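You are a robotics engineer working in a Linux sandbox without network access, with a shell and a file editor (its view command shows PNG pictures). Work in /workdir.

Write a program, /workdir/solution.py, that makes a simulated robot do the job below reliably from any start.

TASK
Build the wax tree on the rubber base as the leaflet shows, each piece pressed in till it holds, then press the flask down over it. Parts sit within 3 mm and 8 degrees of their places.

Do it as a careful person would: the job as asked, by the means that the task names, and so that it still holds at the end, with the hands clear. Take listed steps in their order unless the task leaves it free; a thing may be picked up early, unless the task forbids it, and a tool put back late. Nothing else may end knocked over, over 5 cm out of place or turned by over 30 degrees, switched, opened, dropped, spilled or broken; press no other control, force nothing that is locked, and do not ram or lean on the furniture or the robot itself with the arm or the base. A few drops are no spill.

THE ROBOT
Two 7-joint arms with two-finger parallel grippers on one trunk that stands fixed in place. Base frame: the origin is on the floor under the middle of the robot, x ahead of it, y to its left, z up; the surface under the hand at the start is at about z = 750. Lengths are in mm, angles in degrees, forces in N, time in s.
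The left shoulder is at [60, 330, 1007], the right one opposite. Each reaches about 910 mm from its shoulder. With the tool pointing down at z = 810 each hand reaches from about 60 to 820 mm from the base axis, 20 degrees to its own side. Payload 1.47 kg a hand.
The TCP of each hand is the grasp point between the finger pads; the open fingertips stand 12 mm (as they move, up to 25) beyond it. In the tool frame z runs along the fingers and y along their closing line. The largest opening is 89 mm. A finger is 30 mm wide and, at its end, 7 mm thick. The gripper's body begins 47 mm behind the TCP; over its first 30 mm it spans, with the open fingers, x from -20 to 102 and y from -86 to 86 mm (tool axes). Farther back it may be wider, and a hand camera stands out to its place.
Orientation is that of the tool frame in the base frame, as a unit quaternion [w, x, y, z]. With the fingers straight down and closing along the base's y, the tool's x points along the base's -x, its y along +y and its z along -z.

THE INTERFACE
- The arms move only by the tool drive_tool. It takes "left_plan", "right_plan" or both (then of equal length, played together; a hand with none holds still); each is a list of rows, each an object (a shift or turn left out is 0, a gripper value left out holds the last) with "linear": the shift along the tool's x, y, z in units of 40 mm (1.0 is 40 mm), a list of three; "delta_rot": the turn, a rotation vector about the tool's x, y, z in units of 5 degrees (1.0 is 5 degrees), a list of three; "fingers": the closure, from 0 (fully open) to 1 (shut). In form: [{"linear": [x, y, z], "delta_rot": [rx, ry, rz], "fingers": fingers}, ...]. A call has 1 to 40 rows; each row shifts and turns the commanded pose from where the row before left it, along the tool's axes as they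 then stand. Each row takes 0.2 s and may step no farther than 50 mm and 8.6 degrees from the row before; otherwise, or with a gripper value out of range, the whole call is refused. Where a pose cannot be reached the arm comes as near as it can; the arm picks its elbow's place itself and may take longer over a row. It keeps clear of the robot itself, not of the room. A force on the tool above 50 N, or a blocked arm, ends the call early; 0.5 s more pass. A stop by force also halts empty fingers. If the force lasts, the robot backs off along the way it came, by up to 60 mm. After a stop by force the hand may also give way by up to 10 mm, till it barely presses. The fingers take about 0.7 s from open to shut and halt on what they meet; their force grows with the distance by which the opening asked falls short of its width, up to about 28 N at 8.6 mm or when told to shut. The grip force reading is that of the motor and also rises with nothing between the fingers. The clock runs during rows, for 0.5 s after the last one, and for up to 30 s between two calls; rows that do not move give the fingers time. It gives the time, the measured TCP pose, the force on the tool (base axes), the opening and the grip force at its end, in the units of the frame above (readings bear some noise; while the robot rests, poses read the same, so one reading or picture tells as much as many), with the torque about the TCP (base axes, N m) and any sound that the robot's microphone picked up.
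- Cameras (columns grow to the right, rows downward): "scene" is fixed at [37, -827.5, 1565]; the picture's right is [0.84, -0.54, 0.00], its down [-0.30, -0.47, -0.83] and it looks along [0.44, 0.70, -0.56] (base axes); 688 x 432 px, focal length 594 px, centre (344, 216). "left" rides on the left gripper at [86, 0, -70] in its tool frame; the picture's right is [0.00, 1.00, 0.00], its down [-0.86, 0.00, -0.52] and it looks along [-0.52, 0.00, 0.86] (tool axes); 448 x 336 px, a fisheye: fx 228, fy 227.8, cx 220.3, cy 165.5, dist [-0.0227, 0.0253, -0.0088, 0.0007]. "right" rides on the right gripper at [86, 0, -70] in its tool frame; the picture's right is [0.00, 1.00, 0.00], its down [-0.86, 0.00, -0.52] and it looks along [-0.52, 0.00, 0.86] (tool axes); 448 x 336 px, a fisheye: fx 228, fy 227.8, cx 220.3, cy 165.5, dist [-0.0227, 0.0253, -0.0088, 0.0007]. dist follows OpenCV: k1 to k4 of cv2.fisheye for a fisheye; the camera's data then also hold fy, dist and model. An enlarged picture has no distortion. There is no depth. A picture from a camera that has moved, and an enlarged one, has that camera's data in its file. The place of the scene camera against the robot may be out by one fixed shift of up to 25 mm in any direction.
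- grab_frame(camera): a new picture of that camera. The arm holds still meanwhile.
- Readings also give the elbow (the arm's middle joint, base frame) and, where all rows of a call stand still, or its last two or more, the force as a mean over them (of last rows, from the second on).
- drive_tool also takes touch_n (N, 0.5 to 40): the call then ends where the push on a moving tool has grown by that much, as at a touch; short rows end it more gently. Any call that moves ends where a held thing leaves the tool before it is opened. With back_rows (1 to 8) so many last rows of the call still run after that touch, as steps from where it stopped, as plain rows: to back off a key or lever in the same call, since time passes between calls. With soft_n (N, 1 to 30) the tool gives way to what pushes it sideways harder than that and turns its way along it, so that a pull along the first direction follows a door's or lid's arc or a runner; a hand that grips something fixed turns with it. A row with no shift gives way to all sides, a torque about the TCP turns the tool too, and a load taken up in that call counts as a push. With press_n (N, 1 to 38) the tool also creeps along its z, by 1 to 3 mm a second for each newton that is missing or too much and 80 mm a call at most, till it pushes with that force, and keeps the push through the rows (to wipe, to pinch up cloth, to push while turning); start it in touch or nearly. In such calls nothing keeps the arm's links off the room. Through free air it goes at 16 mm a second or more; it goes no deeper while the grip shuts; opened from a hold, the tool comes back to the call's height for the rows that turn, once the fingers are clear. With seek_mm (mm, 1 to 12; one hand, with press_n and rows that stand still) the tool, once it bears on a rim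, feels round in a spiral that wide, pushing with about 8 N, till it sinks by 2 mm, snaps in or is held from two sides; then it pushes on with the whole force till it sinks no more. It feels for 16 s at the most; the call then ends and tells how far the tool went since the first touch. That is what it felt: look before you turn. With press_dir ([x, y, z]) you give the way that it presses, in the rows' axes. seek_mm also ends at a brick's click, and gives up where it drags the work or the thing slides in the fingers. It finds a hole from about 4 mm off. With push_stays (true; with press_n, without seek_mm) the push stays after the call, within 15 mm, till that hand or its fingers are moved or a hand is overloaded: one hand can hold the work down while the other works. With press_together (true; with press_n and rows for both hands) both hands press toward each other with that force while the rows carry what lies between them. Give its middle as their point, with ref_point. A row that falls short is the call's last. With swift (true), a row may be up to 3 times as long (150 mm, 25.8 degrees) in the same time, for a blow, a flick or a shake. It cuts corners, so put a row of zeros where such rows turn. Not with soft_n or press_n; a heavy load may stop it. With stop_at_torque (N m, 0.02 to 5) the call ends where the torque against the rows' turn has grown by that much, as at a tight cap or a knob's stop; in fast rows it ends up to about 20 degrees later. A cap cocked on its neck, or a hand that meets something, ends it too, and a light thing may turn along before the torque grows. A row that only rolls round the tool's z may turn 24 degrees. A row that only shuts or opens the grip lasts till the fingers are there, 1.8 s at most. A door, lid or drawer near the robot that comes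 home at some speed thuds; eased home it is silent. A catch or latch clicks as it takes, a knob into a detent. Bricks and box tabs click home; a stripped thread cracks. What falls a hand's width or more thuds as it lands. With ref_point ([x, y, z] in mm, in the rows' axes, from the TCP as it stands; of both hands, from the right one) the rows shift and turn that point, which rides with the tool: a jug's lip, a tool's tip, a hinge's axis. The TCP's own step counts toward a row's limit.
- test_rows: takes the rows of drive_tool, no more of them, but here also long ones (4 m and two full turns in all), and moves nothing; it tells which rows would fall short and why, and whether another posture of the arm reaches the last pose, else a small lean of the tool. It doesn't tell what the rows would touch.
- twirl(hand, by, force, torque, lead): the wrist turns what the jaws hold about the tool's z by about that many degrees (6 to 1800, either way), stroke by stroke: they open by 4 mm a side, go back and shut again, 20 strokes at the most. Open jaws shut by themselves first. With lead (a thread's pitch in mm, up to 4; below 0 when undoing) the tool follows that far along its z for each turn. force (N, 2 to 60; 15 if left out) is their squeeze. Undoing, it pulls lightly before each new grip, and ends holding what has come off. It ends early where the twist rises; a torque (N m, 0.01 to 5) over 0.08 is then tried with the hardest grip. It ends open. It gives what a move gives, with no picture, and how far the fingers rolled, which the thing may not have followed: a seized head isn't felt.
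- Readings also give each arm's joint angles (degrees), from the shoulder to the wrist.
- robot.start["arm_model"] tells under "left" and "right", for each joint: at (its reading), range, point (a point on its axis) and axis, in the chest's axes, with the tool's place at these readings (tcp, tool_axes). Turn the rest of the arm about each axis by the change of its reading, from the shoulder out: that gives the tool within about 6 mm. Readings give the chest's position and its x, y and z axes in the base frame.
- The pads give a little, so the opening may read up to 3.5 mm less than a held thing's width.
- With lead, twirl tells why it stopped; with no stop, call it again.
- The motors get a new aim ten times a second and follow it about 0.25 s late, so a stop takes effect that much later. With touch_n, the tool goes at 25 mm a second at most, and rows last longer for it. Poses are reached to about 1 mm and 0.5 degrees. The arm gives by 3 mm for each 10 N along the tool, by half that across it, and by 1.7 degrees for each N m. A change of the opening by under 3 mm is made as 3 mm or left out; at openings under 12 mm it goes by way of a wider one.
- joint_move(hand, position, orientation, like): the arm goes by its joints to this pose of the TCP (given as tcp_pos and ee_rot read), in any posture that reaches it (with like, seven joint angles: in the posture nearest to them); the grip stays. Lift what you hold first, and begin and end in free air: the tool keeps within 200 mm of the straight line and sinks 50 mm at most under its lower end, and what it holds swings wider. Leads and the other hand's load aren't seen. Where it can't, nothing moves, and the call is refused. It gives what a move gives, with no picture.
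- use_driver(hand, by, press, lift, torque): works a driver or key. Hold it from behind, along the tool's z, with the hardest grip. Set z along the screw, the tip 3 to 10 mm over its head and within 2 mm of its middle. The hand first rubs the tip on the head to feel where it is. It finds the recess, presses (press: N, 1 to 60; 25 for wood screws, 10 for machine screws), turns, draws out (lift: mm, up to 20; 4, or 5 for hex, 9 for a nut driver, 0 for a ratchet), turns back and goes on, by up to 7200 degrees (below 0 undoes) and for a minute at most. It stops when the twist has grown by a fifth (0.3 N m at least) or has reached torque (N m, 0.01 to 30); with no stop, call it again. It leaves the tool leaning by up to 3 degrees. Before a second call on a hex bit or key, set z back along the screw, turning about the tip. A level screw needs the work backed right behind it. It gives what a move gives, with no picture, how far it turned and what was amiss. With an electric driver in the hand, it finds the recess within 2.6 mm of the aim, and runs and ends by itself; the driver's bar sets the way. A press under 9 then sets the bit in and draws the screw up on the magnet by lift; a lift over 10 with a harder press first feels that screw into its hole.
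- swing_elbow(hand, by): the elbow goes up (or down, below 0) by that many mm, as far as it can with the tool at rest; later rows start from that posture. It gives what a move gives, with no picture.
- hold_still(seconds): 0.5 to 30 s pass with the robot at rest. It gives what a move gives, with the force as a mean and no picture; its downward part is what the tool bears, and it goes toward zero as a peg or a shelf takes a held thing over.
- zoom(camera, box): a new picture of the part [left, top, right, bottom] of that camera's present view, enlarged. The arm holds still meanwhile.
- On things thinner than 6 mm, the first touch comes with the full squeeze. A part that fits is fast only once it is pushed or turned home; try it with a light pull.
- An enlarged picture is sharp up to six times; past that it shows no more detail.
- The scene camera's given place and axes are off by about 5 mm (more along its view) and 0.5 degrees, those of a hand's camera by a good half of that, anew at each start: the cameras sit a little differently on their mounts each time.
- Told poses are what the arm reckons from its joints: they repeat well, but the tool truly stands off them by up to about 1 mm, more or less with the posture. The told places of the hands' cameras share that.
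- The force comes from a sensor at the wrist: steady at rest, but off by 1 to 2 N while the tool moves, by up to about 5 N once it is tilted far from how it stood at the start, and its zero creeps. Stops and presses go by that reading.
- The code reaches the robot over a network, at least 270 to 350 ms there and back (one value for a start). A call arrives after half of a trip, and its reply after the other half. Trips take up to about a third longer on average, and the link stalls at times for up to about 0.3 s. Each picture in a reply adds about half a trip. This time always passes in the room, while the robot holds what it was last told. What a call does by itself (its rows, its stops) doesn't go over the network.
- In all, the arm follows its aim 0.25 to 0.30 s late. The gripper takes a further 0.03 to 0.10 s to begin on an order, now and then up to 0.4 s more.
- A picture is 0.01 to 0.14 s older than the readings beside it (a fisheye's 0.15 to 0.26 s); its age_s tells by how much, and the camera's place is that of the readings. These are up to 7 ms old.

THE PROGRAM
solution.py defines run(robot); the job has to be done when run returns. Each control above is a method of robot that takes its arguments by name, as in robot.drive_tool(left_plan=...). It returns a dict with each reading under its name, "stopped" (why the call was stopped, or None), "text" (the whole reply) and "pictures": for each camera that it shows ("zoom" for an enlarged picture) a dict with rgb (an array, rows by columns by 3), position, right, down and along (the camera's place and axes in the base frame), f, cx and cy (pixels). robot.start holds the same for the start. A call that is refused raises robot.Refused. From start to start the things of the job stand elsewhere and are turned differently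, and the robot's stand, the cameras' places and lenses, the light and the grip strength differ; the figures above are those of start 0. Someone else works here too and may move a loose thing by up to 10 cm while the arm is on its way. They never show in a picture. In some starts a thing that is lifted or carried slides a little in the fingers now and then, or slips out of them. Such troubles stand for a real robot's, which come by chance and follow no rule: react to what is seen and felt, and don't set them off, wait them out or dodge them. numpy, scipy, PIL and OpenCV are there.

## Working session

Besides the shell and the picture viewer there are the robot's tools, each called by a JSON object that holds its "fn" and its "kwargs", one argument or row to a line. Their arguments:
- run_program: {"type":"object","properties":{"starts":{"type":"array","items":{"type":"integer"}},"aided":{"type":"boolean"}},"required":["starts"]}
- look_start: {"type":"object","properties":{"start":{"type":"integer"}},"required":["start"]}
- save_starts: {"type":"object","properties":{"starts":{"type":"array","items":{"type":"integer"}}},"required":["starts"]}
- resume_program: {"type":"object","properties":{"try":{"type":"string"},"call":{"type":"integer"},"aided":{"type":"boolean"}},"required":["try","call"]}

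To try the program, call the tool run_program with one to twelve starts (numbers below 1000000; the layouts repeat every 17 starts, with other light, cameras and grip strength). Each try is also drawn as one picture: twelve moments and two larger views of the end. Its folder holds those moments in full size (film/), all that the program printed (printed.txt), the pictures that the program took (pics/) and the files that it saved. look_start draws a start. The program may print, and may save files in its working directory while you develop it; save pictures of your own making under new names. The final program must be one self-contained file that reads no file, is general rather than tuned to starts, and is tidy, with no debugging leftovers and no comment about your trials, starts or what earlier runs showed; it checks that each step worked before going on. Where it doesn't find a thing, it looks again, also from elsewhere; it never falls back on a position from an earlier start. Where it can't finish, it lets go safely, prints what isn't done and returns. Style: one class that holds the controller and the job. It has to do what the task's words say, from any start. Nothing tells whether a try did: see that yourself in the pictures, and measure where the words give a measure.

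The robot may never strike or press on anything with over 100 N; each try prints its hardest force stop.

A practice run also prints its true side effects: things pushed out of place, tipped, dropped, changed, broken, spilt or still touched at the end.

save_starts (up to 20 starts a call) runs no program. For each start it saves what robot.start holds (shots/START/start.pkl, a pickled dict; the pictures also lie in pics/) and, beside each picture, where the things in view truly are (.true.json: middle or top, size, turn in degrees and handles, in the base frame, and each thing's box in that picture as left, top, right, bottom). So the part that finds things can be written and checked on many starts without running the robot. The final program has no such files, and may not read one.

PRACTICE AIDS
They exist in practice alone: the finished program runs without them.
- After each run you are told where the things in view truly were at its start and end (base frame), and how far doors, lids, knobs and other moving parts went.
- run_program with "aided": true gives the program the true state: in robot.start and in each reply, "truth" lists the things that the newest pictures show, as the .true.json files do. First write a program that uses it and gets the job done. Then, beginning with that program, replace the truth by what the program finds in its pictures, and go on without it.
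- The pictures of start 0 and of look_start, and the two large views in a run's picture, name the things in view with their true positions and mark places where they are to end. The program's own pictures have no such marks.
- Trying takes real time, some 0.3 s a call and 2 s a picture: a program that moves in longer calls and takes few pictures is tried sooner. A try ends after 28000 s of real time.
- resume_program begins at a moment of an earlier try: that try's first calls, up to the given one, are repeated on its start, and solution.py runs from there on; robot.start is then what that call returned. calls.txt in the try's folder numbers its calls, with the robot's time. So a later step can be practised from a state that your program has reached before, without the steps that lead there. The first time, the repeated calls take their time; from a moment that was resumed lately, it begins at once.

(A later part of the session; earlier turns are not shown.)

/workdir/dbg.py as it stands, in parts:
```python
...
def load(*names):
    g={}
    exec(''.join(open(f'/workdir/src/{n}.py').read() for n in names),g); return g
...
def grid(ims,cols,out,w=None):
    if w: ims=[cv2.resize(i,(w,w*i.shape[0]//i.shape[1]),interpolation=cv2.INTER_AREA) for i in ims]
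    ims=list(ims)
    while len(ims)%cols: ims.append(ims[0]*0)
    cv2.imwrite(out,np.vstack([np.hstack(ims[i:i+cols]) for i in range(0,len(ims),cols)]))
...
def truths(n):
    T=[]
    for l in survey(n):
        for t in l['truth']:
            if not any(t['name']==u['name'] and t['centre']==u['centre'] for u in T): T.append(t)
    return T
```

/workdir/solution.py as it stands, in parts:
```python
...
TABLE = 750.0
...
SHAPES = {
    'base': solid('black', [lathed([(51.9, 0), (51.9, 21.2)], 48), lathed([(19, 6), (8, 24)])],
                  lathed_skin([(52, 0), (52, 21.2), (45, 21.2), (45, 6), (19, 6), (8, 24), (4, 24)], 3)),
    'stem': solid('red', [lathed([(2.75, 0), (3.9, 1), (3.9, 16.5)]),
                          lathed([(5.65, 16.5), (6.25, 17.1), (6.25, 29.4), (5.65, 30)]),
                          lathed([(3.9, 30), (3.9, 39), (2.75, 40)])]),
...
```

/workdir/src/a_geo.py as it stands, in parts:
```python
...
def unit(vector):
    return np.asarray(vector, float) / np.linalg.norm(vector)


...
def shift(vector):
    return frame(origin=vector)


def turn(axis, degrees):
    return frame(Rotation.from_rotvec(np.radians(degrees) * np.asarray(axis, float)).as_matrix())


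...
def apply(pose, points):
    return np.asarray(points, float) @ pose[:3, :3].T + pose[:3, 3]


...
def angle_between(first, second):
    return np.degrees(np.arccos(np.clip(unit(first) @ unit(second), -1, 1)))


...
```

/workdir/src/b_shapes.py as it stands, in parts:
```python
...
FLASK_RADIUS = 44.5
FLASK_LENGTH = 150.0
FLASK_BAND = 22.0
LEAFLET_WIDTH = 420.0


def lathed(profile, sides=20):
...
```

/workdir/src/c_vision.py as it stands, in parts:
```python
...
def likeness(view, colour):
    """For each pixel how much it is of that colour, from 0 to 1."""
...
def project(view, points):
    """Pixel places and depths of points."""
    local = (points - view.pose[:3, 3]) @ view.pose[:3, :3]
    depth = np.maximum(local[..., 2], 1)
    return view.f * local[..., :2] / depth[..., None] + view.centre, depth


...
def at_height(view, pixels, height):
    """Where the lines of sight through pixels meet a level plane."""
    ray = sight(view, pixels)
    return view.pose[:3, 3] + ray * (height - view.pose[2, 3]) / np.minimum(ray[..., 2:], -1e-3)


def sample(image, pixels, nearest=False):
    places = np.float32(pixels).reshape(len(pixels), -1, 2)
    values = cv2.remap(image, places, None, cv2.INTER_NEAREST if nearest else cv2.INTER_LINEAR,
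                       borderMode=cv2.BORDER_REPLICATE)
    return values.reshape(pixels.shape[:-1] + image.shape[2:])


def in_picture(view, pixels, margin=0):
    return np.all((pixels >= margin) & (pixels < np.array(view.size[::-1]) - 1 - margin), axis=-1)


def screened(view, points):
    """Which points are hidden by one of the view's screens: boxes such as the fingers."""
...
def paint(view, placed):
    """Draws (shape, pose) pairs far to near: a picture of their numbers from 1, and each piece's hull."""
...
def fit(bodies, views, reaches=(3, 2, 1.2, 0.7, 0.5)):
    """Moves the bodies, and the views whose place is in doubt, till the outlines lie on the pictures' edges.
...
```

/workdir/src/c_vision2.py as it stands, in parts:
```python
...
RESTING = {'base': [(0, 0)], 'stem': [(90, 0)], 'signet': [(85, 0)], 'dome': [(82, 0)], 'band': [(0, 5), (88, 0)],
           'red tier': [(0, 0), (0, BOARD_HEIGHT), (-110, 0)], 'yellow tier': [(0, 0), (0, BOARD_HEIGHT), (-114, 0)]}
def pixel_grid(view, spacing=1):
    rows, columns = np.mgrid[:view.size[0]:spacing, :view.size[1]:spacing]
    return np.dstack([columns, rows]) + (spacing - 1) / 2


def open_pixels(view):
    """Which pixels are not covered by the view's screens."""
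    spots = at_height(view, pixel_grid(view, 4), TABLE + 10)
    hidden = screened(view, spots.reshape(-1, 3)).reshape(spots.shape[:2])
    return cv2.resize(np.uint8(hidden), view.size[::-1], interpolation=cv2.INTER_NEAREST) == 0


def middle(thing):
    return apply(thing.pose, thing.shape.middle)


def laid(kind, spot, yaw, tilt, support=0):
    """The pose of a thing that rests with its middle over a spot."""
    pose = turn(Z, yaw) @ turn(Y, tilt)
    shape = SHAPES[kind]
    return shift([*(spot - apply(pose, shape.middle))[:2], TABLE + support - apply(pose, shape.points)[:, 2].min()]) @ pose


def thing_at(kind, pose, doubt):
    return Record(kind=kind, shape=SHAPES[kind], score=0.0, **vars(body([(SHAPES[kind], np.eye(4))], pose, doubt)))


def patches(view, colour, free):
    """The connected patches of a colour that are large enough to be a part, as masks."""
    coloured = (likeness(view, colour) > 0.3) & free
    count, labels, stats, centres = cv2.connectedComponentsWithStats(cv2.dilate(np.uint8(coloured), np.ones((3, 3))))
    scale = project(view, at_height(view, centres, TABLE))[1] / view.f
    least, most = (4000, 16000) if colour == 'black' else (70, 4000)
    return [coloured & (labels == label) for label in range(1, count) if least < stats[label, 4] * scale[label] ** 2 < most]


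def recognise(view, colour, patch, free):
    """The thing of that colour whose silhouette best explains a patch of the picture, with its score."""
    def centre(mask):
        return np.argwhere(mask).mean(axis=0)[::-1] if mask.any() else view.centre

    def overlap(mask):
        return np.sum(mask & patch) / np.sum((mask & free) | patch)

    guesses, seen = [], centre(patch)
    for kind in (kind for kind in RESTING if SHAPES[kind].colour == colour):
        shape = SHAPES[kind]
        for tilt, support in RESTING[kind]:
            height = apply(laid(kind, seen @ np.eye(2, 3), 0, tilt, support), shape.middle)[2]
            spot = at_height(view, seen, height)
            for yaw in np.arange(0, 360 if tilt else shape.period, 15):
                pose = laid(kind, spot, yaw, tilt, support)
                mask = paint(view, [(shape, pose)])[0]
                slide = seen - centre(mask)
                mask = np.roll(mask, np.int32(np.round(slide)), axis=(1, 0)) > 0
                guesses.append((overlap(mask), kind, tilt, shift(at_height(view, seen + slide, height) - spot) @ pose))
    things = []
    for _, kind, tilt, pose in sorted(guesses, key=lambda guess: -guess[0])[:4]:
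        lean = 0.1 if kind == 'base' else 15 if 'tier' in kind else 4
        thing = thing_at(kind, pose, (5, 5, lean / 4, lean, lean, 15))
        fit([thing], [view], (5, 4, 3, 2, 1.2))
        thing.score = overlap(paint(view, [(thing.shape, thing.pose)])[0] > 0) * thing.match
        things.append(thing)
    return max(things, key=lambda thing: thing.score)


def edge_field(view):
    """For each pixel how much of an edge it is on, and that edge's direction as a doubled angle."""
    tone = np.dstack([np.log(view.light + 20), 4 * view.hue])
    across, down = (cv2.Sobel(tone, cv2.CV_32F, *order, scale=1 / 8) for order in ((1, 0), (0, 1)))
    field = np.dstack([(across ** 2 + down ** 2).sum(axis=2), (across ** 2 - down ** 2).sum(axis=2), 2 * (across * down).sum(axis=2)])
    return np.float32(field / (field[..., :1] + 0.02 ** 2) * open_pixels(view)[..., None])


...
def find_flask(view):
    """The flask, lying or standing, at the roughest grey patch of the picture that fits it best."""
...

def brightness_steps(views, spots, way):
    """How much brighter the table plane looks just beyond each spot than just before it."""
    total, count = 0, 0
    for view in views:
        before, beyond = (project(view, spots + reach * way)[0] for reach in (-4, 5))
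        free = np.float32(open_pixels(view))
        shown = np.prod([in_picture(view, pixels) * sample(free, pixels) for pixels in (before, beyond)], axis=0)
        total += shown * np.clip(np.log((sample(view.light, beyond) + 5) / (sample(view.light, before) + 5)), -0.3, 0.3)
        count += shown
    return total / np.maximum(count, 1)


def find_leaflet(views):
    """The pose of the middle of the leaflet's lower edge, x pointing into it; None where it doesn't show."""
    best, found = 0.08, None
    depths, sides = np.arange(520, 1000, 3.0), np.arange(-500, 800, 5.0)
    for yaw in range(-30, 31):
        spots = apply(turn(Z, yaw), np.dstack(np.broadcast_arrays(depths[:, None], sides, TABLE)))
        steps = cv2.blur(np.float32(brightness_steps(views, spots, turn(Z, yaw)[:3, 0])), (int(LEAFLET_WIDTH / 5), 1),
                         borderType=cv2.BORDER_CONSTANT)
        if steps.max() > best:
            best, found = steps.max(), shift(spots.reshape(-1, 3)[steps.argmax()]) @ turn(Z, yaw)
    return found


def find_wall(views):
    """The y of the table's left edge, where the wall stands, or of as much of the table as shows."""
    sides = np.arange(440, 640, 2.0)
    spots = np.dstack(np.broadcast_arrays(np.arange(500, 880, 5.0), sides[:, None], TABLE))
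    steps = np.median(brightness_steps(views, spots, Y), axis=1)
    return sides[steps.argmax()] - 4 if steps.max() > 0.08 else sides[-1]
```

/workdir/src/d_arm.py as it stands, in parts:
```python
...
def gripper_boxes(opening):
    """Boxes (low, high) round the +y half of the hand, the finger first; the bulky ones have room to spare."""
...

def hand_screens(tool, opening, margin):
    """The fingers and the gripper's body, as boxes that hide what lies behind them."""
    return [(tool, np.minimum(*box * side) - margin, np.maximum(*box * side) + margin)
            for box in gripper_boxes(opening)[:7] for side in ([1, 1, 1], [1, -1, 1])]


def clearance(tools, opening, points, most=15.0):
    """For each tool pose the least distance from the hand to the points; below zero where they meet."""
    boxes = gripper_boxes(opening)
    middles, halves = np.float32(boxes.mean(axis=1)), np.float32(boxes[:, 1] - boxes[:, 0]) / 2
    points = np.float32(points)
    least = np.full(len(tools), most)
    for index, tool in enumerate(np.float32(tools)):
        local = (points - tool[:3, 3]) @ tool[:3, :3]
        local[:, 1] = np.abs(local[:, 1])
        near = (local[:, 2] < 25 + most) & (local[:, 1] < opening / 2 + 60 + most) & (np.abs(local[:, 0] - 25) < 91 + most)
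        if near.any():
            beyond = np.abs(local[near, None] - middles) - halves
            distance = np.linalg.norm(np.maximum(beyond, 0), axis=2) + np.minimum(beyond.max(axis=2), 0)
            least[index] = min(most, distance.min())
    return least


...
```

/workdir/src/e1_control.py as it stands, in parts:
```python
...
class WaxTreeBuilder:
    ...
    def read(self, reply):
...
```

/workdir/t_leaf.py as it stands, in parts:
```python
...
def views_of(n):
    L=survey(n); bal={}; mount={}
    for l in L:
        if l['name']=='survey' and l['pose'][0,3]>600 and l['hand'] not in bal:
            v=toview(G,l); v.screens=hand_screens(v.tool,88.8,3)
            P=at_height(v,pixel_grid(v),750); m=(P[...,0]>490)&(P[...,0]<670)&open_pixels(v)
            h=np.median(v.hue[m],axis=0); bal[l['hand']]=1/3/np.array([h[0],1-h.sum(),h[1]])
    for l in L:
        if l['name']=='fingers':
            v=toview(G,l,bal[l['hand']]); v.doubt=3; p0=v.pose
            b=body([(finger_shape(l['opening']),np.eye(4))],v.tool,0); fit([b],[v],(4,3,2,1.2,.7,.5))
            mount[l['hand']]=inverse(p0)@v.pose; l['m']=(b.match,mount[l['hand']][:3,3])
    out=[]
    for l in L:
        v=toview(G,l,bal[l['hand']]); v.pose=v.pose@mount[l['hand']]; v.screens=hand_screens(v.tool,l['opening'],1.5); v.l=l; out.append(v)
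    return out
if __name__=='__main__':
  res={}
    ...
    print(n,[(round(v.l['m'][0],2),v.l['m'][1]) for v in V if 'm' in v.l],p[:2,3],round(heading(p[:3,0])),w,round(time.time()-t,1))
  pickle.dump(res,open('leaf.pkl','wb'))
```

View /workdir/v/a.png

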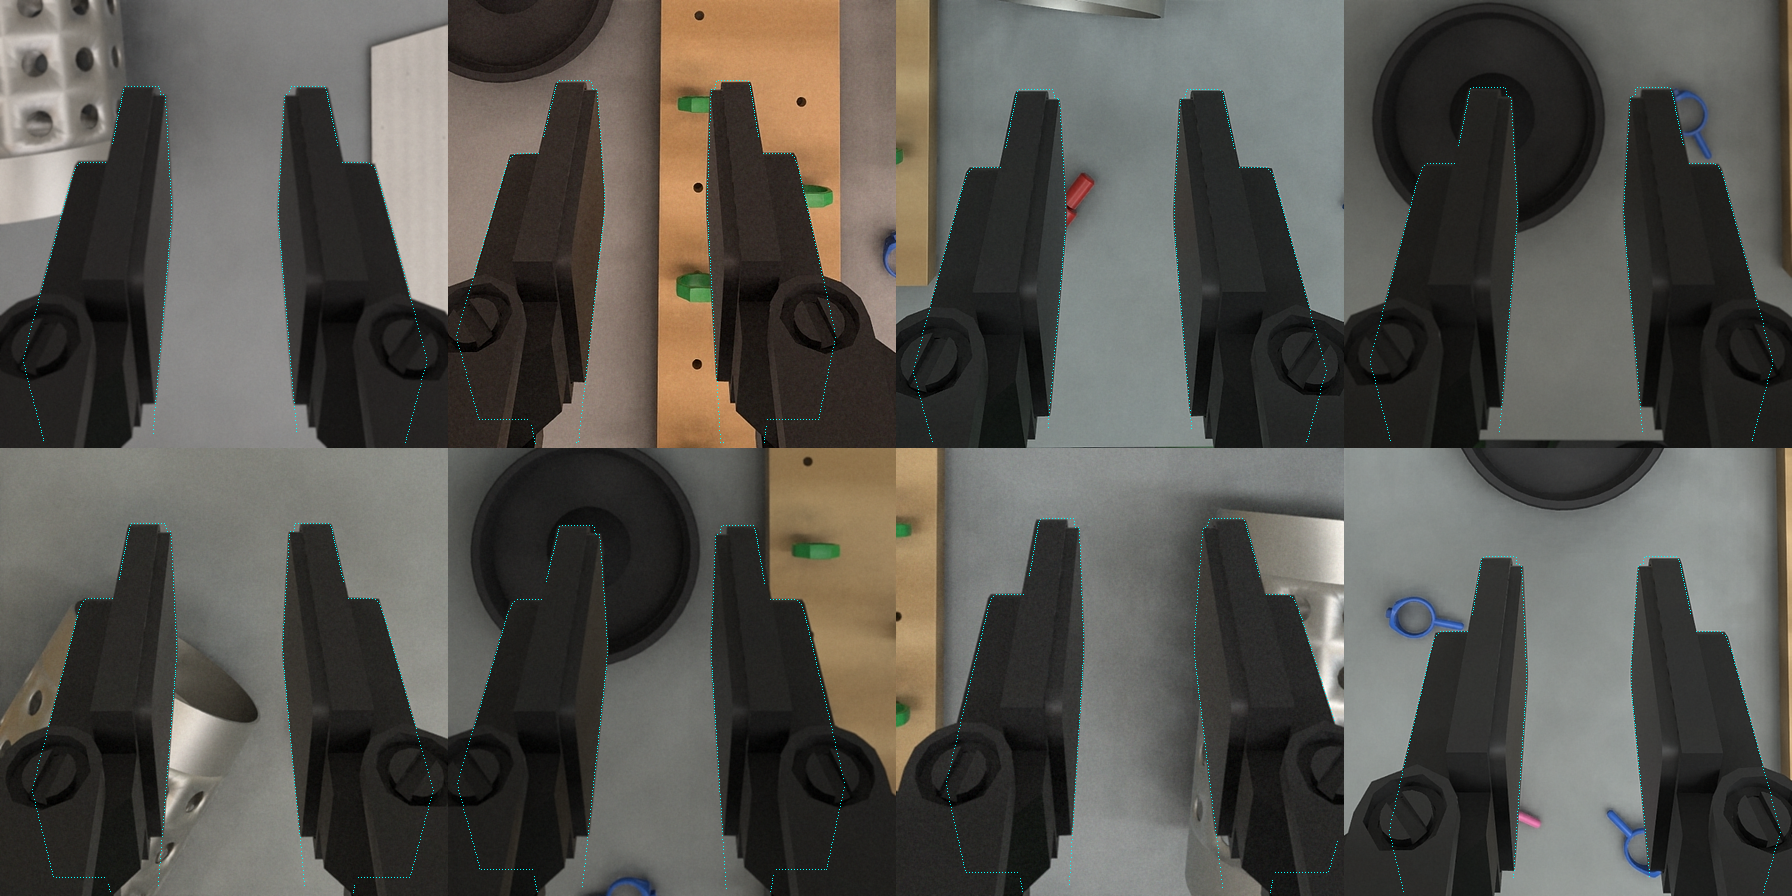

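```bash
cd /workdir; python3 - <<'E'
s=open('/workdir/src/c_vision2.py').read()
s=s.replace('''        free = np.float32(open_pixels(view))
        shown = np.prod([in_picture(view, pixels) * sample(free, pixels)''','''        shown = np.prod([in_picture(view, pixels) * sample(np.float32(view.free), pixels)''')
s=s.replace("open_pixels(view)[..., None])","view.free[..., None])")
s=s.replace("steps = np.median(brightness_steps(views, spots, Y), axis=1)","steps = np.percentile(brightness_steps(views, spots, Y), 25, axis=1)")
s=s.replace('''def open_pixels(view):
    """Which pixels are not covered by the view's screens."""
    spots = at_height(view, pixel_grid(view, 4), TABLE + 10)
    hidden = screened(view, spots.reshape(-1, 3)).reshape(spots.shape[:2])
    return cv2.resize(np.uint8(hidden), view.size[::-1], interpolation=cv2.INTER_NEAREST) == 0
''','''def screen_off(view, screens):
    """Adds screens to a view, and notes which of its pixels are still free of them."""
    view.screens = view.screens + screens
    spots = at_height(view, pixel_grid(view, 4), TABLE + 10)
    hidden = screened(view, spots.reshape(-1, 3)).reshape(spots.shape[:2])
    view.free = cv2.resize(np.uint8(hidden), view.size[::-1], interpolation=cv2.INTER_NEAREST) == 0
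''')
s=s.replace("def patches(view, colour, free):","def patches(view, colour):").replace("> 0.3) & free","> 0.3) & view.free")
s=s.replace("def recognise(view, colour, patch, free):","def recognise(view, colour, patch):").replace("(mask & free)","(mask & view.free)")
s=s.replace("range(-30, 31)","range(-30, 31, 2)")
open('/workdir/src/c_vision2.py','w').write(s)
s=open('t_leaf.py').read()
s=s.replace("v.screens=hand_screens(v.tool,88.8,3)","screen_off(v,hand_screens(v.tool,88.8,3))").replace("open_pixels(v)","v.free").replace("v.screens=hand_screens(v.tool,l['opening'],1.5)","screen_off(v,hand_screens(v.tool,l['opening'],1.5))")
open('t_leaf.py','w').write(s)
E
cat > t_rec.py <<'E'
from t_leaf import *
import sys
from multiprocessing import Pool
cv2.setNumThreads(1)
leaf=pickle.load(open('leaf.pkl','rb'))
def one(n):
    W=[v for v in views_of(n) if v.l['name']=='survey']; T=truths(n); out=[]
    for k,v in enumerate(W):
        screen_off(v,[(leaf[n]@turn(Y,20),np.array([-3,-215,0]),np.array([5,215,310]))])
        for c in ('black','red','yellow','green','blue','pink'):
            for p in patches(v,c):
                th=recognise(v,c,p); m=middle(th)
                cand=[t for t in T if th.kind.split()[0] in t['name']]
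                t=min(cand,key=lambda t:np.linalg.norm(m-t['centre']))
                out.append(dict(n=n,k=k,hand=v.l['hand'],kind=th.kind,score=th.score,match=th.match,pose=th.pose,mid=m,err=m-t['centre'],t=t,view=v.pose,area=p.sum()))
        f=find_flask(v)
        if f:
            t=[t for t in T if 'flask' in t['name']][0]
            out.append(dict(n=n,k=k,hand=v.l['hand'],kind='flask',score=f.score,match=0,pose=f.pose,mid=middle(f),err=middle(f)-t['centre'],t=t,view=v.pose,area=0))
    return out
if __name__=='__main__':
    t=time.time()
    with Pool(2) as P: R=sum(P.map(one,range(17)),[])
    pickle.dump(R,open('rec.pkl','wb')); print(time.time()-t)
E
cat > t_rec2.py <<'E'
from t_leaf import *
R=pickle.load(open('rec.pkl','rb'))
for kind in SHAPES:
    r=[x for x in R if x['kind']==kind]
    good=np.array([x['score'] for x in r if np.linalg.norm(x['err'])<9]); bad=np.array(sorted([x['score'] for x in r if np.linalg.norm(x['err'])>=9]))
    print(kind,len(good),'good pct',np.percentile(good,[0,5,25,50,100]),'bad',len(bad),bad[-6:])
for n in range(17):
    for t in truths(n):
        if 'board' in t['name'] or 'box' in t['name'] or 'leaf' in t['name']: continue
        r=[x for x in R if x['n']==n and x['t']['centre']==t['centre'] and np.linalg.norm(x['err'])<20]
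        if not r: print('MISSED',n,t['name'],t['centre']); continue
        x=max(r,key=lambda x:x['score']); P=x['pose']
        tilt=angle_between(P[:3,2],Z)
        if x['score']<.45 or np.linalg.norm(x['err'])>5 or abs(tilt-t['tilt'])>7: print(n,x['kind'],len(r),round(x['score'],2),x['err'],round(tilt),t['tilt'])
E
OMP_NUM_THREADS=1 python3 t_rec.py && python3 t_rec2.py
```

```text
166.2988085746765
base 57 good pct [0.58 0.73 0.89 0.95 0.99] bad 121 [0.23 0.24 0.27 0.32 0.51 0.96]
stem 52 good pct [0.48 0.58 0.63 0.67 0.84] bad 31 [0.34 0.36 0.48 0.53 0.56 0.72]
red tier 20 good pct [0.34 0.44 0.63 0.71 0.91] bad 21 [0.84 0.85 0.85 0.86 0.88 0.88]
yellow tier 30 good pct [0.04 0.05 0.17 0.44 0.83] bad 123 [0.53 0.6  0.79 0.79 0.79 0.83]
band 274 good pct [0.   0.29 0.54 0.63 0.91] bad 29 [0.04 0.06 0.06 0.08 0.19 0.53]
signet 205 good pct [0.   0.   0.04 0.28 0.84] bad 138 [0.07 0.08 0.13 0.24 0.25 0.49]
dome 51 good pct [0.06 0.3  0.45 0.55 0.82] bad 496 [0.15 0.16 0.17 0.26 0.61 0.66]
flask 33 good pct [0.3  0.33 0.4  0.5  0.66] bad 69 [0.73 0.76 0.8  0.81 0.81 0.82]
0 red tier 3 0.88 [  0.43   1.35 -12.14] 3 0
0 yellow tier 3 0.3 [-2.82 -4.03 -0.34] 2 0
0 signet 3 0.36 [-0.01 -3.31  0.71] 85 85
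0 signet 2 0.42 [-2.62 -0.29  0.64] 85 85
1 red tier 2 0.81 [ 0.06 -2.89 -7.76] 14 15
1 signet 3 0.43 [-1.02  0.1   0.76] 85 85
1 signet 4 0.27 [3.71 0.54 1.28] 84 85
1 signet 7 0.7 [-4.99 -1.33  0.53] 86 85
1 signet 2 0.32 [-0.23 -0.19  0.69] 85 85
1 dome 6 0.76 [-4.74 -2.82  0.2 ] 82 82
2 signet 3 0.42 [-2.4  -2.45  0.59] 85 85
3 signet 2 0.3 [-1.18  2.93  0.77] 85 85
3 signet 3 0.38 [-2.67  5.8   0.66] 85 85
3 signet 5 0.13 [ 4.   -9.58  0.71] 85 85
3 signet 3 0.35 [-0.39 -4.98  0.63] 85 85
3 signet 4 0.24 [-1.36  9.6   0.84] 85 85
4 yellow tier 3 0.73 [-0.59  0.81 -5.33] 12 14
4 signet 5 0.4 [-0.42 -2.05  0.88] 85 85
4 signet 7 0.37 [-0.41 -0.69  0.85] 85 85
4 signet 1 0.18 [-1.   -0.51  0.69] 85 85
5 red tier 2 0.78 [ 1.83  7.57 -7.01] 15 16
5 yellow tier 2 0.19 [ 0.82  1.66 -1.14] 4 0
5 signet 3 0.28 [-0.4   1.97  0.6 ] 85 85
5 signet 4 0.03 [ -5.18 -10.12   0.56] 85 85
5 signet 7 0.72 [-4.65 -3.84  0.55] 86 85
6 red tier 3 0.86 [  6.04   2.47 -13.21] 5 0
6 signet 2 0.39 [-0.57  1.19  0.65] 85 85
6 signet 5 0.19 [-2.69 -7.01  0.8 ] 85 85
7 red tier 1 0.81 [  3.22   3.22 -13.65] 1 0
7 band 2 0.58 [-5.48  3.28 -0.18] 0 0
7 band 3 0.71 [-1.01 -6.22 -0.15] 0 0
7 yellow tier 2 0.27 [-2.06  0.14 -0.35] 2 0
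7 signet 5 0.63 [-5.41  5.32  0.67] 85 85
7 signet 4 0.29 [-4.37  3.51  0.84] 85 85
7 signet 4 0.46 [-5.4   4.84  0.72] 85 85
7 signet 4 0.2 [-2.02  4.2   1.04] 84 85
8 red tier 3 0.84 [-5.52  1.45 -9.07] 17 18
8 band 3 0.73 [-5.    0.44 -0.17] 0 0
8 yellow tier 4 0.83 [  0.4   -5.9  -13.85] 0 0
8 signet 2 0.56 [-5.29  3.04  0.94] 84 85
8 signet 4 0.37 [-2.98 -2.91  0.9 ] 85 85
8 signet 2 0.39 [-5.45  1.01  0.92] 84 85
8 signet 5 0.47 [-6.    0.94  0.87] 85 85
8 signet 2 0.02 [-4.21 -7.54  0.59] 85 85
8 dome 3 0.81 [-5.13  1.46  0.21] 82 82
9 signet 3 0.25 [ 0.15 -0.13  0.89] 85 85
9 signet 3 0.63 [-3.26 -4.88  0.96] 84 85
9 signet 5 0.25 [  1.56 -13.06   0.61] 85 85
9 signet 3 0.33 [-2.17 -2.03  0.61] 85 85
9 dome 3 0.3 [-0.59  1.66  0.05] 82 82
10 base 3 0.95 [-4.97  1.61 -0.  ] 0 0
10 red tier 4 0.83 [-5.62  2.55 -7.38] 14 15
10 band 4 0.59 [-5.08  2.21 -0.21] 0 0
10 yellow tier 2 0.6 [-9.34 -2.19  4.64] 10 23
10 signet 4 0.23 [-4.83 -2.84  0.74] 85 85
10 signet 4 0.04 [9.27 0.22 0.67] 85 85
10 signet 2 0.19 [-2.9   2.24  0.68] 85 85
10 signet 7 0.57 [-5.45 -1.6   0.79] 85 85
10 signet 7 0.07 [ 5.34 -3.86  1.02] 84 85
10 dome 3 0.78 [-5.15  4.33  0.15] 82 82
10 flask 1 0.37 [-3.98  1.97  0.5 ] 90 90
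11 red tier 1 0.34 [-1.87  1.52 -0.61] 3 0
11 signet 6 0.05 [-11.46  11.05   0.53] 85 85
11 signet 3 0.39 [-2.82 -0.02  0.87] 85 85
11 signet 4 0.03 [-5.21 -9.43  0.58] 85 85
11 signet 3 0.26 [-1.27  0.5   0.65] 85 85
11 signet 4 0.03 [ 6.05 10.55  0.84] 85 85
11 dome 6 0.73 [-2.94  4.12  0.19] 82 82
12 red tier 2 0.8 [-0.63  5.74 -9.23] 18 20
12 signet 5 0.52 [ 1.45 -5.47  0.91] 84 85
12 signet 5 0.36 [ 3.81 -5.43  1.03] 84 85
12 signet 5 0.37 [-0.24 -3.9   0.7 ] 85 85
12 signet 4 0.05 [-10.14  -4.75   1.06] 84 85
12 signet 5 0.33 [ 1.14 -4.51  0.69] 85 85
13 yellow tier 2 0.79 [ 3.    0.99 -8.25] 15 16
13 signet 4 0.48 [ 1.4  -5.95  0.78] 85 85
13 signet 3 0.33 [-1.35 -0.04  0.56] 85 85
13 signet 4 0.03 [7.36 6.24 0.66] 85 85
13 signet 3 0.22 [-0.34 -3.36  0.69] 85 85
13 signet 4 0.38 [-0.22  2.1   0.86] 85 85
14 red tier 3 0.87 [-0.96 -2.39 -8.21] 17 20
14 yellow tier 2 0.33 [ 0.7  -1.1  -0.76] 2 0
14 signet 4 0.31 [-2.81 -0.23  0.78] 85 85
14 signet 3 0.15 [-2.46  0.03  0.66] 85 85
14 signet 3 0.54 [-1.57 -1.97 -1.14] 84 92
15 base 3 0.96 [-1.03  7.06 -0.  ] 0 0
15 stem 6 0.81 [-4.13  4.29  0.3 ] 90 90
15 band 3 0.75 [-4.42 -2.5  -0.18] 0 0
15 signet 2 0.18 [-0.99 -2.74  0.75] 85 85
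15 signet 7 0.48 [-3.93 -4.83  0.87] 85 85
15 signet 3 0.31 [-2.38  4.8   0.75] 85 85
15 signet 5 0.84 [-5.95 -3.91  0.85] 85 85
15 signet 6 0.53 [-3.7   3.55  0.5 ] 85 85
16 red tier 4 0.79 [ 2.3  -0.89 -6.97] 12 15
16 yellow tier 4 0.79 [ 1.65 -0.22 -8.99] 18 20
16 signet 4 0.03 [5.06 7.58 0.93] 85 85
16 signet 5 0.32 [-2.9  -1.05  0.95] 84 85
16 signet 3 0.22 [-0.66 -0.91  0.92] 84 85
16 signet 5 0.38 [-2.45 -0.8   0.89] 85 85
16 signet 3 0.21 [ 0.02 -0.07  0.71] 85 85
```

```bash
cd /workdir; python3 - <<'E'
from t_leaf import *
R=pickle.load(open('rec.pkl','rb')); leaf=pickle.load(open('leaf.pkl','rb'))
ims=[]
for n,k in ((3,0),(3,1),(11,2),(11,3),(13,1),(13,3),(16,4),(8,5)):
    v=[v for v in views_of(n) if v.l['name']=='survey'][k]
    screen_off(v,[(leaf[n]@turn(Y,20),np.array([-3,-215,0]),np.array([5,215,310]))])
    im=v.rgb[:,:,::-1].copy(); im[~v.free]//=2
    for x in R:
        if x['n']==n and x['k']==k:
            p=project(v,x['mid'])[0].astype(int); ok=np.linalg.norm(x['err'])<12
            if x['kind']=='flask':
                for u in project(v,apply(x['pose'],SHAPES['flask'].points))[0]: cv2.circle(im,tuple(np.int32(u)),1,(255,255,0),-1)
            cv2.putText(im,x['kind'][:2]+'%d'%(100*x['score']),tuple(p+6),0,.4,(0,255,0) if ok else (0,0,255),1)
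    ims.append(im)
grid(ims,4,'v/a.png')
E
```

```text
(no output)
```

View /workdir/v/a.png

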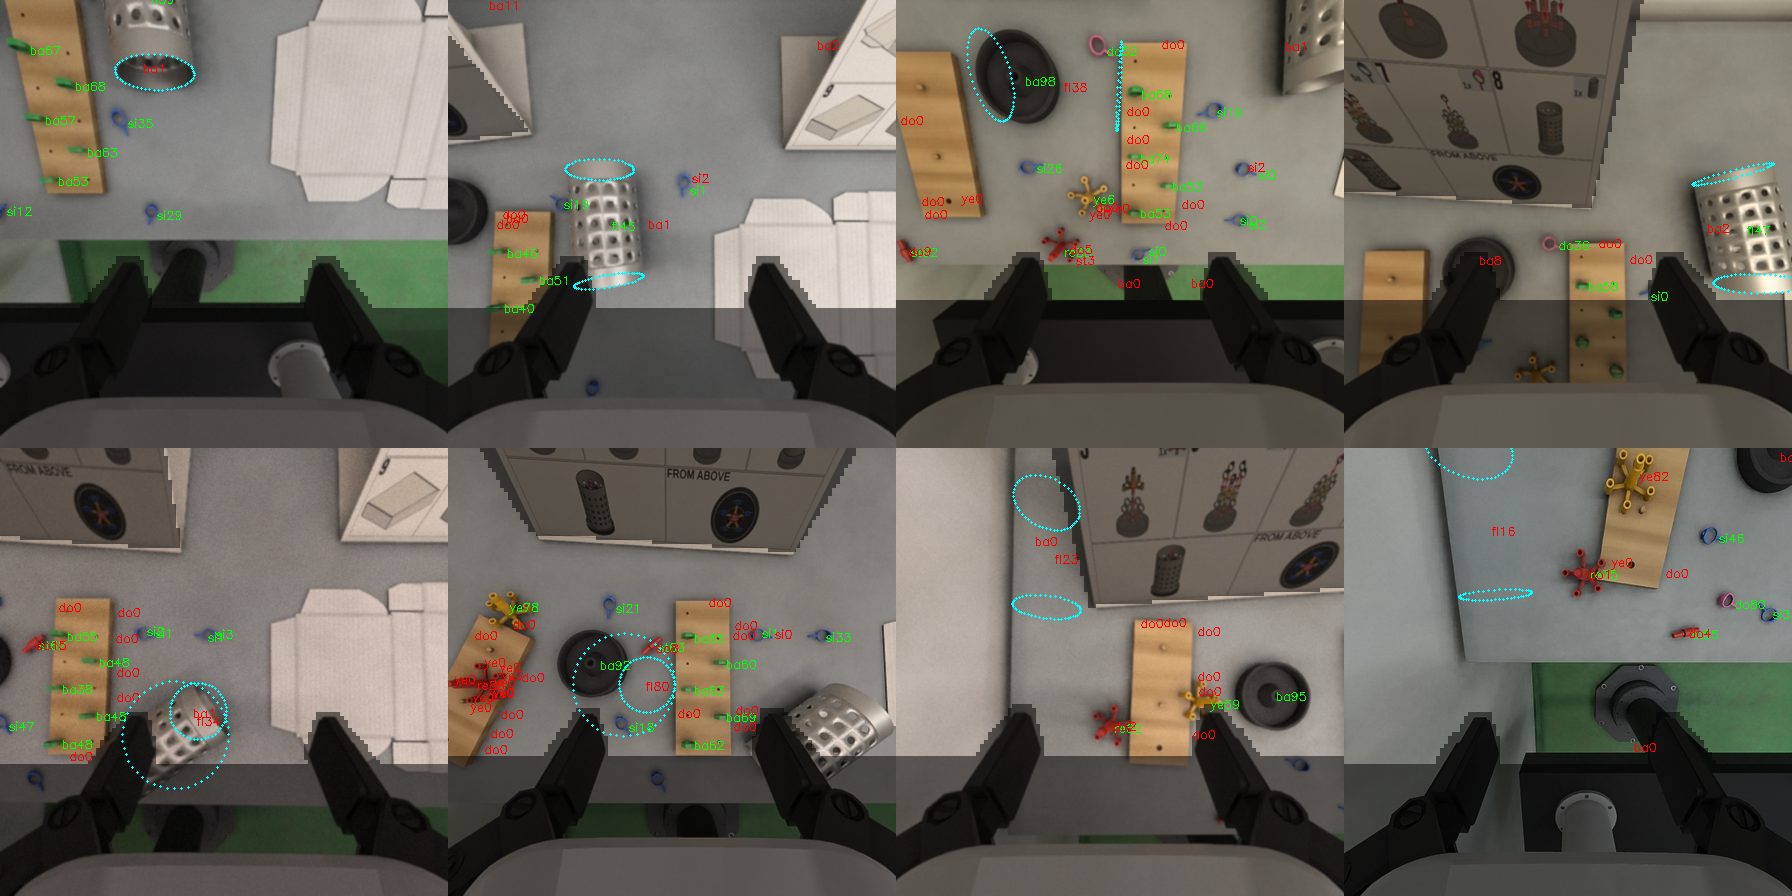

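```bash
cd /workdir; python3 - <<'E'
s=open('/workdir/src/d_arm.py').read()
a=s.index('def hand_screens'); b=s.index('def clearance(')
s=s[:a]+'''def hand_screens(tool, opening, margin):
    """The fingers, their links and the gripper's body, as boxes that hide what lies behind them."""
    boxes = gripper_boxes(opening)[:7]
    boxes[5, 0, 1], boxes[6, 1] = opening / 2, (20, 90, -47)
    return [(tool, np.minimum(*box * side) - margin, np.maximum(*box * side) + margin)
            for box in boxes for side in ([1, 1, 1], [1, -1, 1])]


'''+s[b:]
open('/workdir/src/d_arm.py','w').write(s)
s=open('/workdir/src/c_vision2.py').read()
a=s.index('def patches('); b=s.index('def brightness_steps')
s=s[:a]+'''def patches(view, colour):
    """The patches of a colour that have the size of a part, as masks."""
    scale = project(view, at_height(view, np.array(view.size[::-1]) / 2, TABLE))[1] / view.f
    share = likeness(view, colour) * view.free
    coloured = share > (0.15 if colour == 'blue' else 0.4)
    count, labels = cv2.connectedComponents(cv2.dilate(np.uint8(coloured), np.ones((int(4 / scale) + 1,) * 2)))
    masks = (coloured & (labels == label) for label in range(1, count))
    least, most = (4000, 16000) if colour == 'black' else (25, 3000)
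    return [mask for mask in masks if least < mask.sum() * scale ** 2 < most and share[mask].max() > 0.6]


def recognise(view, colour, patch):
    """The thing of that colour whose silhouette best explains a patch of the picture, with its score."""
    def centre(mask):
        moments = cv2.moments(np.uint8(mask), True)
        return np.array([moments['m10'], moments['m01']]) / max(moments['m00'], 1)

    def overlap(mask):
        return np.count_nonzero(mask & patch) / np.count_nonzero((mask & view.free) | patch)

    seen, things = centre(patch), []
    for kind, tilt, support in ((kind, *way) for kind in RESTING if SHAPES[kind].colour == colour for way in RESTING[kind]):
        shape, guesses = SHAPES[kind], []
        height = apply(laid(kind, np.zeros(3), 0, tilt, support), shape.middle)[2]
        spot = at_height(view, seen, height)
        for yaw in np.arange(0, 360 if tilt else shape.period, 15):
            pose = laid(kind, spot, yaw, tilt, support)
            mask = paint(view, [(shape, pose)])[0]
            slide = seen - centre(mask)
            guesses.append((overlap(np.roll(mask, np.int32(np.round(slide)), axis=(1, 0)) > 0),
                            shift(at_height(view, seen + slide, height) - spot) @ pose))
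        lean = 0.1 if kind == 'base' else 15 if 'tier' in kind else 4
        for share, pose in sorted(guesses, key=lambda guess: -guess[0])[:3]:
            thing = thing_at(kind, pose, (5, 5, lean / 3, lean, lean, 15))
            if share > 0.2:
                fit([thing], [view], (5, 4, 3, 2, 1.2))
                thing.score = overlap(paint(view, [(shape, thing.pose)])[0] > 0) * (0.5 + 0.5 * thing.match)
            things.append(thing)
    return max(things, key=lambda thing: thing.score)


def edge_field(view):
    """For each pixel how much darker it is than its surroundings, and its edge's strength along a doubled angle."""
    tone = np.dstack([np.log(view.light + 20), 4 * view.hue])
    across, down = (cv2.Sobel(tone, cv2.CV_32F, *order, scale=1 / 8) for order in ((1, 0), (0, 1)))
    strength = (across ** 2 + down ** 2).sum(axis=2) + 0.02 ** 2
    dark = np.clip(cv2.GaussianBlur(tone[..., 0], (0, 0), view.f / 40) - tone[..., 0], -0.1, 0.3) / 0.2
    field = np.dstack([dark, (across ** 2 - down ** 2).sum(axis=2) / strength, 2 * (across * down).sum(axis=2) / strength])
    return np.float32(field * view.free[..., None])


def flask_scores(view, field, poses):
    """How well each pose of the flask fits: by the edges along its rims and sides, and by its rows of holes."""
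    eye = np.einsum('nij,ni->nj', poses[:, :3, :3], view.pose[:3, 3] - poses[:, :3, 3])
    bearing = np.arctan2(eye[:, 1], eye[:, 0])[:, None]
    spread = np.arccos(FLASK_RADIUS / np.maximum(np.hypot(eye[:, 0], eye[:, 1]), FLASK_RADIUS))[:, None]

    def pixels(angle, height):
        local = np.stack(np.broadcast_arrays(FLASK_RADIUS * np.cos(angle), FLASK_RADIUS * np.sin(angle), height), axis=-1)
        return project(view, local @ poses[:, :3, :3].transpose(0, 2, 1) + poses[:, None, :3, 3])[0]

    def values(places):
        return sample(field, places) * in_picture(view, places)[..., None]

    def edge(line):
        way = np.diff(line, axis=1) @ np.array([1, 1j])
        return -np.mean(values((line[:, 1:] + line[:, :-1]) / 2)[..., 1:] @ np.array([1, -1j]) * np.exp(2j * np.angle(way)), axis=1).real

    near = bearing + spread * np.linspace(-0.95, 0.95, 30)
    far = bearing + np.pi + (np.pi - spread) * np.linspace(-0.95, 0.95, 40)
    facing = sum(edge(pixels(bearing + side * spread, np.linspace(0, FLASK_LENGTH, 25))) for side in (1, -1))
    inside = 0
    for end, band, opens in ((0, FLASK_BAND, eye[:, 2] < 0), (FLASK_LENGTH, FLASK_LENGTH - FLASK_BAND, eye[:, 2] > FLASK_LENGTH)):
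        facing += edge(pixels(near, end)) + 0.5 * edge(pixels(near, band))
        inside += opens * edge(pixels(far, end))
    round_about = bearing + 0.7 * spread * np.linspace(-1, 1, 30)
    dark = sum(values(pixels(round_about, FLASK_LENGTH / 2 + row * FLASK_HOLE_PITCH))[..., 0] for row in range(-2, 3))
    holes = np.abs(np.mean((dark - dark.mean(axis=1, keepdims=True)) * np.exp(1j * FLASK_HOLES * round_about), axis=1))
    return (np.minimum(spread[:, 0], 1) * facing + inside) / 5, holes / 2


def fit_flask(view, field, pose, doubt):
    """Narrows a cloud of poses, spread by doubt about the flask's middle, down to the one that fits best."""
    random, mean, spread = np.random.default_rng(0), np.zeros(6), np.diag(np.square(doubt) + 1e-9)
    centre = apply(pose, SHAPES['flask'].middle)
    scale = project(view, centre)[1] / view.f
    for _ in range(9):
        changes = random.multivariate_normal(mean, spread, 300)
        poses = np.tile(pose, (len(changes), 1, 1))
        poses[:, :3, :3] = Rotation.from_rotvec(changes[:, 3:], degrees=True).as_matrix() @ pose[:3, :3]
        poses[:, :3, 3] = centre + changes[:, :3] - poses[:, :3, :3] @ SHAPES['flask'].middle
        blurred = cv2.GaussianBlur(field, (0, 0), np.clip(0.15 * np.sqrt(np.trace(spread)) / scale, 0.7, 6))
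        edges, holes = flask_scores(view, blurred, poses)
        best = np.argsort(-edges - holes)[:25]
        spread, mean = np.cov(changes[best].T) + 0.1 * spread, changes[best].mean(axis=0)
    flask = thing_at('flask', poses[best[0]], doubt)
    flask.match, flask.score = edges[best[0]], np.sqrt(max(edges[best[0]] * holes[best[0]], 0))
    return flask


def find_flask(view):
    """The flask, lying or standing, where grey specks lie thickest in the picture."""
    field = edge_field(view)
    scale = (view.pose[2, 3] - TABLE - 70) / view.f
    smooth = cv2.GaussianBlur(field[..., 0], (0, 0), 2.5 / scale)
    bends = [cv2.Sobel(smooth, cv2.CV_32F, *order) for order in ((2, 0), (0, 2), (1, 1))]
    specks = np.maximum(-(bends[0] + bends[1]) - np.hypot(bends[0] - bends[1], 2 * bends[2]), 0)
    specks = cv2.GaussianBlur(specks * cv2.erode(likeness(view, 'grey'), np.ones((5, 5))), (0, 0), 25 / scale)
    spot = at_height(view, np.unravel_index(specks.argmax(), specks.shape)[::-1], TABLE + 70)
    spot += 25 * unit(spot - view.pose[:3, 3])
    flasks = [fit_flask(view, field, laid('flask', spot, yaw, 90), (10, 10, 0, 0, 0, 10)) for yaw in range(0, 180, 30)]
    flasks.append(fit_flask(view, field, laid('flask', spot, 0, 0), (20, 20, 0, 0, 0, 0)))
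    best = max(flasks, key=lambda flask: flask.score)
    flasks = [fit_flask(view, field, best.pose @ shift(row * FLASK_HOLE_PITCH * Z), best.doubt / 3)
              for row in ((-1, 0, 1) if best.pose[2, 2] < 0.5 else (0,))]
    return max(flasks, key=lambda flask: flask.score)


'''+s[b:]
open('/workdir/src/c_vision2.py','w').write(s)
s=open('/workdir/src/b_shapes.py').read()
s=s.replace("FLASK_BAND = 22.0\n","FLASK_BAND = 22.0\nFLASK_HOLES = 14\nFLASK_HOLE_PITCH = 21.2\n")
open('/workdir/src/b_shapes.py','w').write(s)
s=open('t_rec2.py').read()
s=s.replace("<9]","<16]").replace(">=9]",">=16]").replace("x['score']<.45 or np.linalg.norm(x['err'])>5 or abs(tilt-t['tilt'])>7","x['score']<.3 or np.linalg.norm(x['err'])>10 or abs(tilt-t['tilt'])>12")
open('t_rec2.py','w').write(s)
s=open('t_rec.py').read()
s=s.replace("np.array([-3,-215,0])","np.array([-8,-215,-5])")
open('t_rec.py','w').write(s)
E
OMP_NUM_THREADS=1 python3 t_rec.py && python3 t_rec2.py
```

```text
107.96169590950012
base 49 good pct [0.4  0.6  0.88 0.95 0.99] bad 91 [0.43 0.45 0.47 0.57 0.68 0.73]
stem 63 good pct [0.   0.02 0.61 0.64 0.82] bad 29 [0.38 0.38 0.45 0.49 0.63 0.65]
red tier 39 good pct [0.31 0.43 0.64 0.73 0.89] bad 3 [0.35 0.37 0.82]
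yellow tier 43 good pct [0.   0.   0.19 0.41 0.85] bad 87 [0.13 0.18 0.18 0.23 0.26 0.29]
band 303 good pct [0.   0.27 0.53 0.61 0.8 ] bad 23 [0.2  0.26 0.3  0.37 0.42 0.51]
signet 297 good pct [0.   0.   0.38 0.47 0.8 ] bad 0 []
dome 60 good pct [0.   0.32 0.51 0.61 0.79] bad 156 [0.18 0.19 0.19 0.19 0.21 0.21]
flask 40 good pct [0.32 0.35 0.55 0.66 0.84] bad 62 [0.27 0.29 0.29 0.3  0.34 0.36]
0 red tier 3 0.87 [  0.3    1.44 -11.79] 3 0
0 yellow tier 2 0.3 [-2.38 -3.68 -1.55] 2 0
5 red tier 2 0.78 [ 1.95  7.83 -7.65] 15 16
6 red tier 1 0.82 [ -0.43  11.04 -13.8 ] 1 0
7 red tier 2 0.8 [  3.5    3.07 -13.53] 1 0
8 red tier 4 0.83 [-5.46  1.59 -9.43] 17 18
8 yellow tier 2 0.84 [ -2.67   1.36 -12.73] 2 0
10 yellow tier 2 0.71 [-4.05 -1.01 -9.18] 16 23
MISSED 11 rubber sprue base [564.0, 230.0, 762.0]
12 red tier 2 0.79 [-0.35  5.61 -9.13] 17 20
13 red tier 2 0.89 [ -0.75   3.94 -13.01] 2 0
16 yellow tier 3 0.62 [ 1.86  9.46 -9.29] 13 20
```

```bash
cd /workdir; python3 - <<'E'
s=open('/workdir/src/c_vision2.py').read()
s=s.replace('''            mask = paint(view, [(shape, pose)])[0]
            slide = seen - centre(mask)
            guesses.append((overlap(np.roll(mask, np.int32(np.round(slide)), axis=(1, 0)) > 0),
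                            shift(at_height(view, seen + slide, height) - spot) @ pose))
''','''            mask, slide = paint(view, [(shape, pose)])[0] > 0, 0
            for _ in range(3):
                step = np.int32(np.round(seen - centre(mask & view.free)))
                mask, slide = np.roll(mask, step, axis=(1, 0)), slide + step
            guesses.append((overlap(mask), shift(at_height(view, seen + slide, height) - spot) @ pose))
''').replace("(4000, 16000)","(3000, 16000)")
open('/workdir/src/c_vision2.py','w').write(s)
E
cat > t_mount.py <<'E'
from t_leaf import *
R=pickle.load(open('rec.pkl','rb')); D=[]
for n in range(17):
    V=views_of(n); m={v.l['hand']:v.l['m'] for v in V if 'm' in v.l}
    for h in ('left','right'):
        r=[x for x in R if x['n']==n and x['hand']==h and x['score']>.5 and x['kind'] in('band','base','dome','stem') and np.linalg.norm(x['err'])<12]
        if len(r)<6: continue
        A=[];B=[]
        for x in r:
            c=x['view'][:3,3]; Rv=x['view'][:3,:3]; t=np.array(x['t']['centre'])+[0,0,.1]; a=(x['mid']-c)@Rv; b=(t-c)@Rv
            e=(a[:2]/a[2]-b[:2]/b[2])*b[2]; u=b[:2]/b[2]
            A+= [[1,0,u[0],-b[1]],[0,1,u[1],b[0]]]; B+=list(e)
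        A=np.array(A);B=np.array(B); w=np.ones(len(B))
        for i in range(5):
            s=np.linalg.lstsq(A*w[:,None],B*w,rcond=None)[0]; w=1/np.sqrt(1+((B-A@s)/.7)**2)
        print(n,h,len(r),'finger',m[h][1],'resid',s[:3],'roll %.2f'%np.degrees(s[3]),'true dz %.1f'%(m[h][1][2]+s[2]),'rms %.2f'%np.median(abs(B-A@s))); D.append([*s[:3],m[h][1][2]+s[2]])
print(np.mean(D,0),np.std(D,0))
E
python3 t_mount.py
```

```text
0 left 15 finger [1.52 0.48 3.57] resid [ 0.35  0.49 -2.03] roll 0.21 true dz 1.5 rms 0.42
0 right 9 finger [-0.28 -2.05  4.43] resid [ 0.46  2.35 -1.72] roll 0.11 true dz 2.7 rms 0.29
1 left 15 finger [ 1.74 -1.34 -1.39] resid [ 1.4   0.11 -1.58] roll 0.06 true dz -3.0 rms 0.28
1 right 10 finger [-2.1   2.08  1.81] resid [ 1.81  1.2  -1.98] roll -0.35 true dz -0.2 rms 0.20
2 left 19 finger [1.13 2.34 5.53] resid [ 0.58  1.71 -1.74] roll -0.02 true dz 3.8 rms 0.25
2 right 7 finger [-1.39  0.49  3.12] resid [ 1.06  2.58 -1.07] roll 0.36 true dz 2.1 rms 0.17
3 left 18 finger [3.22 1.63 1.63] resid [-0.77  0.83 -2.7 ] roll 0.18 true dz -1.1 rms 0.57
3 right 6 finger [-0.01  1.25  6.57] resid [ 3.8  -0.72 -1.43] roll -0.12 true dz 5.1 rms 0.17
4 left 15 finger [2.16 1.23 4.24] resid [-1.27  0.7  -2.82] roll -0.08 true dz 1.4 rms 0.48
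4 right 13 finger [-0.06  3.38  7.12] resid [-0.74 -0.03 -1.26] roll 0.13 true dz 5.9 rms 0.23
5 left 15 finger [0.74 0.57 1.23] resid [ 0.99  0.65 -0.79] roll -0.09 true dz 0.4 rms 0.35
5 right 9 finger [ 2.53 -1.13  3.44] resid [ 0.36  3.34 -2.55] roll 0.26 true dz 0.9 rms 0.38
6 left 13 finger [-0.3   1.02  6.35] resid [ 1.41 -0.65  0.14] roll -0.19 true dz 6.5 rms 0.32
6 right 11 finger [0.15 0.89 8.18] resid [ 0.84  0.01 -1.89] roll -0.30 true dz 6.3 rms 0.17
7 left 13 finger [1.04 1.74 3.24] resid [ 0.46  0.45 -0.55] roll 0.09 true dz 2.7 rms 0.34
7 right 7 finger [-1.77  2.81  6.65] resid [-2.67  1.74 -1.98] roll -0.84 true dz 4.7 rms 0.50
8 left 15 finger [-1.85 -2.71  4.06] resid [ 0.15  3.8  -2.6 ] roll -0.01 true dz 1.5 rms 0.34
8 right 8 finger [-3.33  3.67  5.95] resid [ 1.74  0.95 -3.2 ] roll -0.34 true dz 2.8 rms 0.35
9 left 13 finger [2.55 2.32 3.29] resid [-1.26  0.45 -1.21] roll 0.01 true dz 2.1 rms 0.29
9 right 8 finger [-0.88  3.    5.96] resid [ 0.2   0.02 -3.01] roll -0.12 true dz 2.9 rms 0.22
10 left 9 finger [ 2.33 -0.9  -0.22] resid [-0.51  2.42 -4.03] roll -0.03 true dz -4.3 rms 0.25
10 right 9 finger [-4.   -2.03  3.34] resid [ 0.48  1.52 -2.61] roll -0.31 true dz 0.7 rms 0.19
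11 left 14 finger [-1.28  3.93  5.73] resid [-0.52  1.11 -1.93] roll -0.08 true dz 3.8 rms 0.35
11 right 8 finger [-2.05 -2.6   0.27] resid [ 0.33  1.7  -1.43] roll -0.17 true dz -1.2 rms 0.36
12 left 10 finger [ 2.06 -0.5   0.44] resid [ 0.18  0.23 -2.29] roll 0.04 true dz -1.9 rms 0.39
12 right 11 finger [-0.52  4.7  -0.43] resid [ 1.99 -1.82 -2.23] roll -0.01 true dz -2.7 rms 0.27
13 left 17 finger [-2.99  0.07  1.87] resid [ 1.4   0.48 -1.31] roll -0.12 true dz 0.6 rms 0.37
13 right 8 finger [-3.68 -0.63  5.67] resid [ 1.37 -0.38 -2.66] roll 0.08 true dz 3.0 rms 0.21
14 left 15 finger [-0.81  2.53  3.98] resid [ 1.33  0.34 -1.1 ] roll 0.11 true dz 2.9 rms 0.29
14 right 7 finger [-1.    0.8   6.46] resid [ 1.76 -1.01 -1.42] roll -0.76 true dz 5.0 rms 0.11
15 left 14 finger [ 0.19 -0.3   4.25] resid [-1.66  0.87 -2.84] roll 0.10 true dz 1.4 rms 0.53
15 right 8 finger [-1.87 -1.48  3.35] resid [ 1.94  3.24 -3.24] roll -0.07 true dz 0.1 rms 0.20
16 left 10 finger [1.54 1.31 4.48] resid [ 0.25 -0.38 -1.55] roll 0.06 true dz 2.9 rms 0.34
16 right 9 finger [1.9  2.09 0.31] resid [-0.08  1.08 -2.56] roll -0.15 true dz -2.3 rms 0.26
[ 0.5   0.86 -1.98  1.69] [1.23 1.26 0.86 2.67]
```

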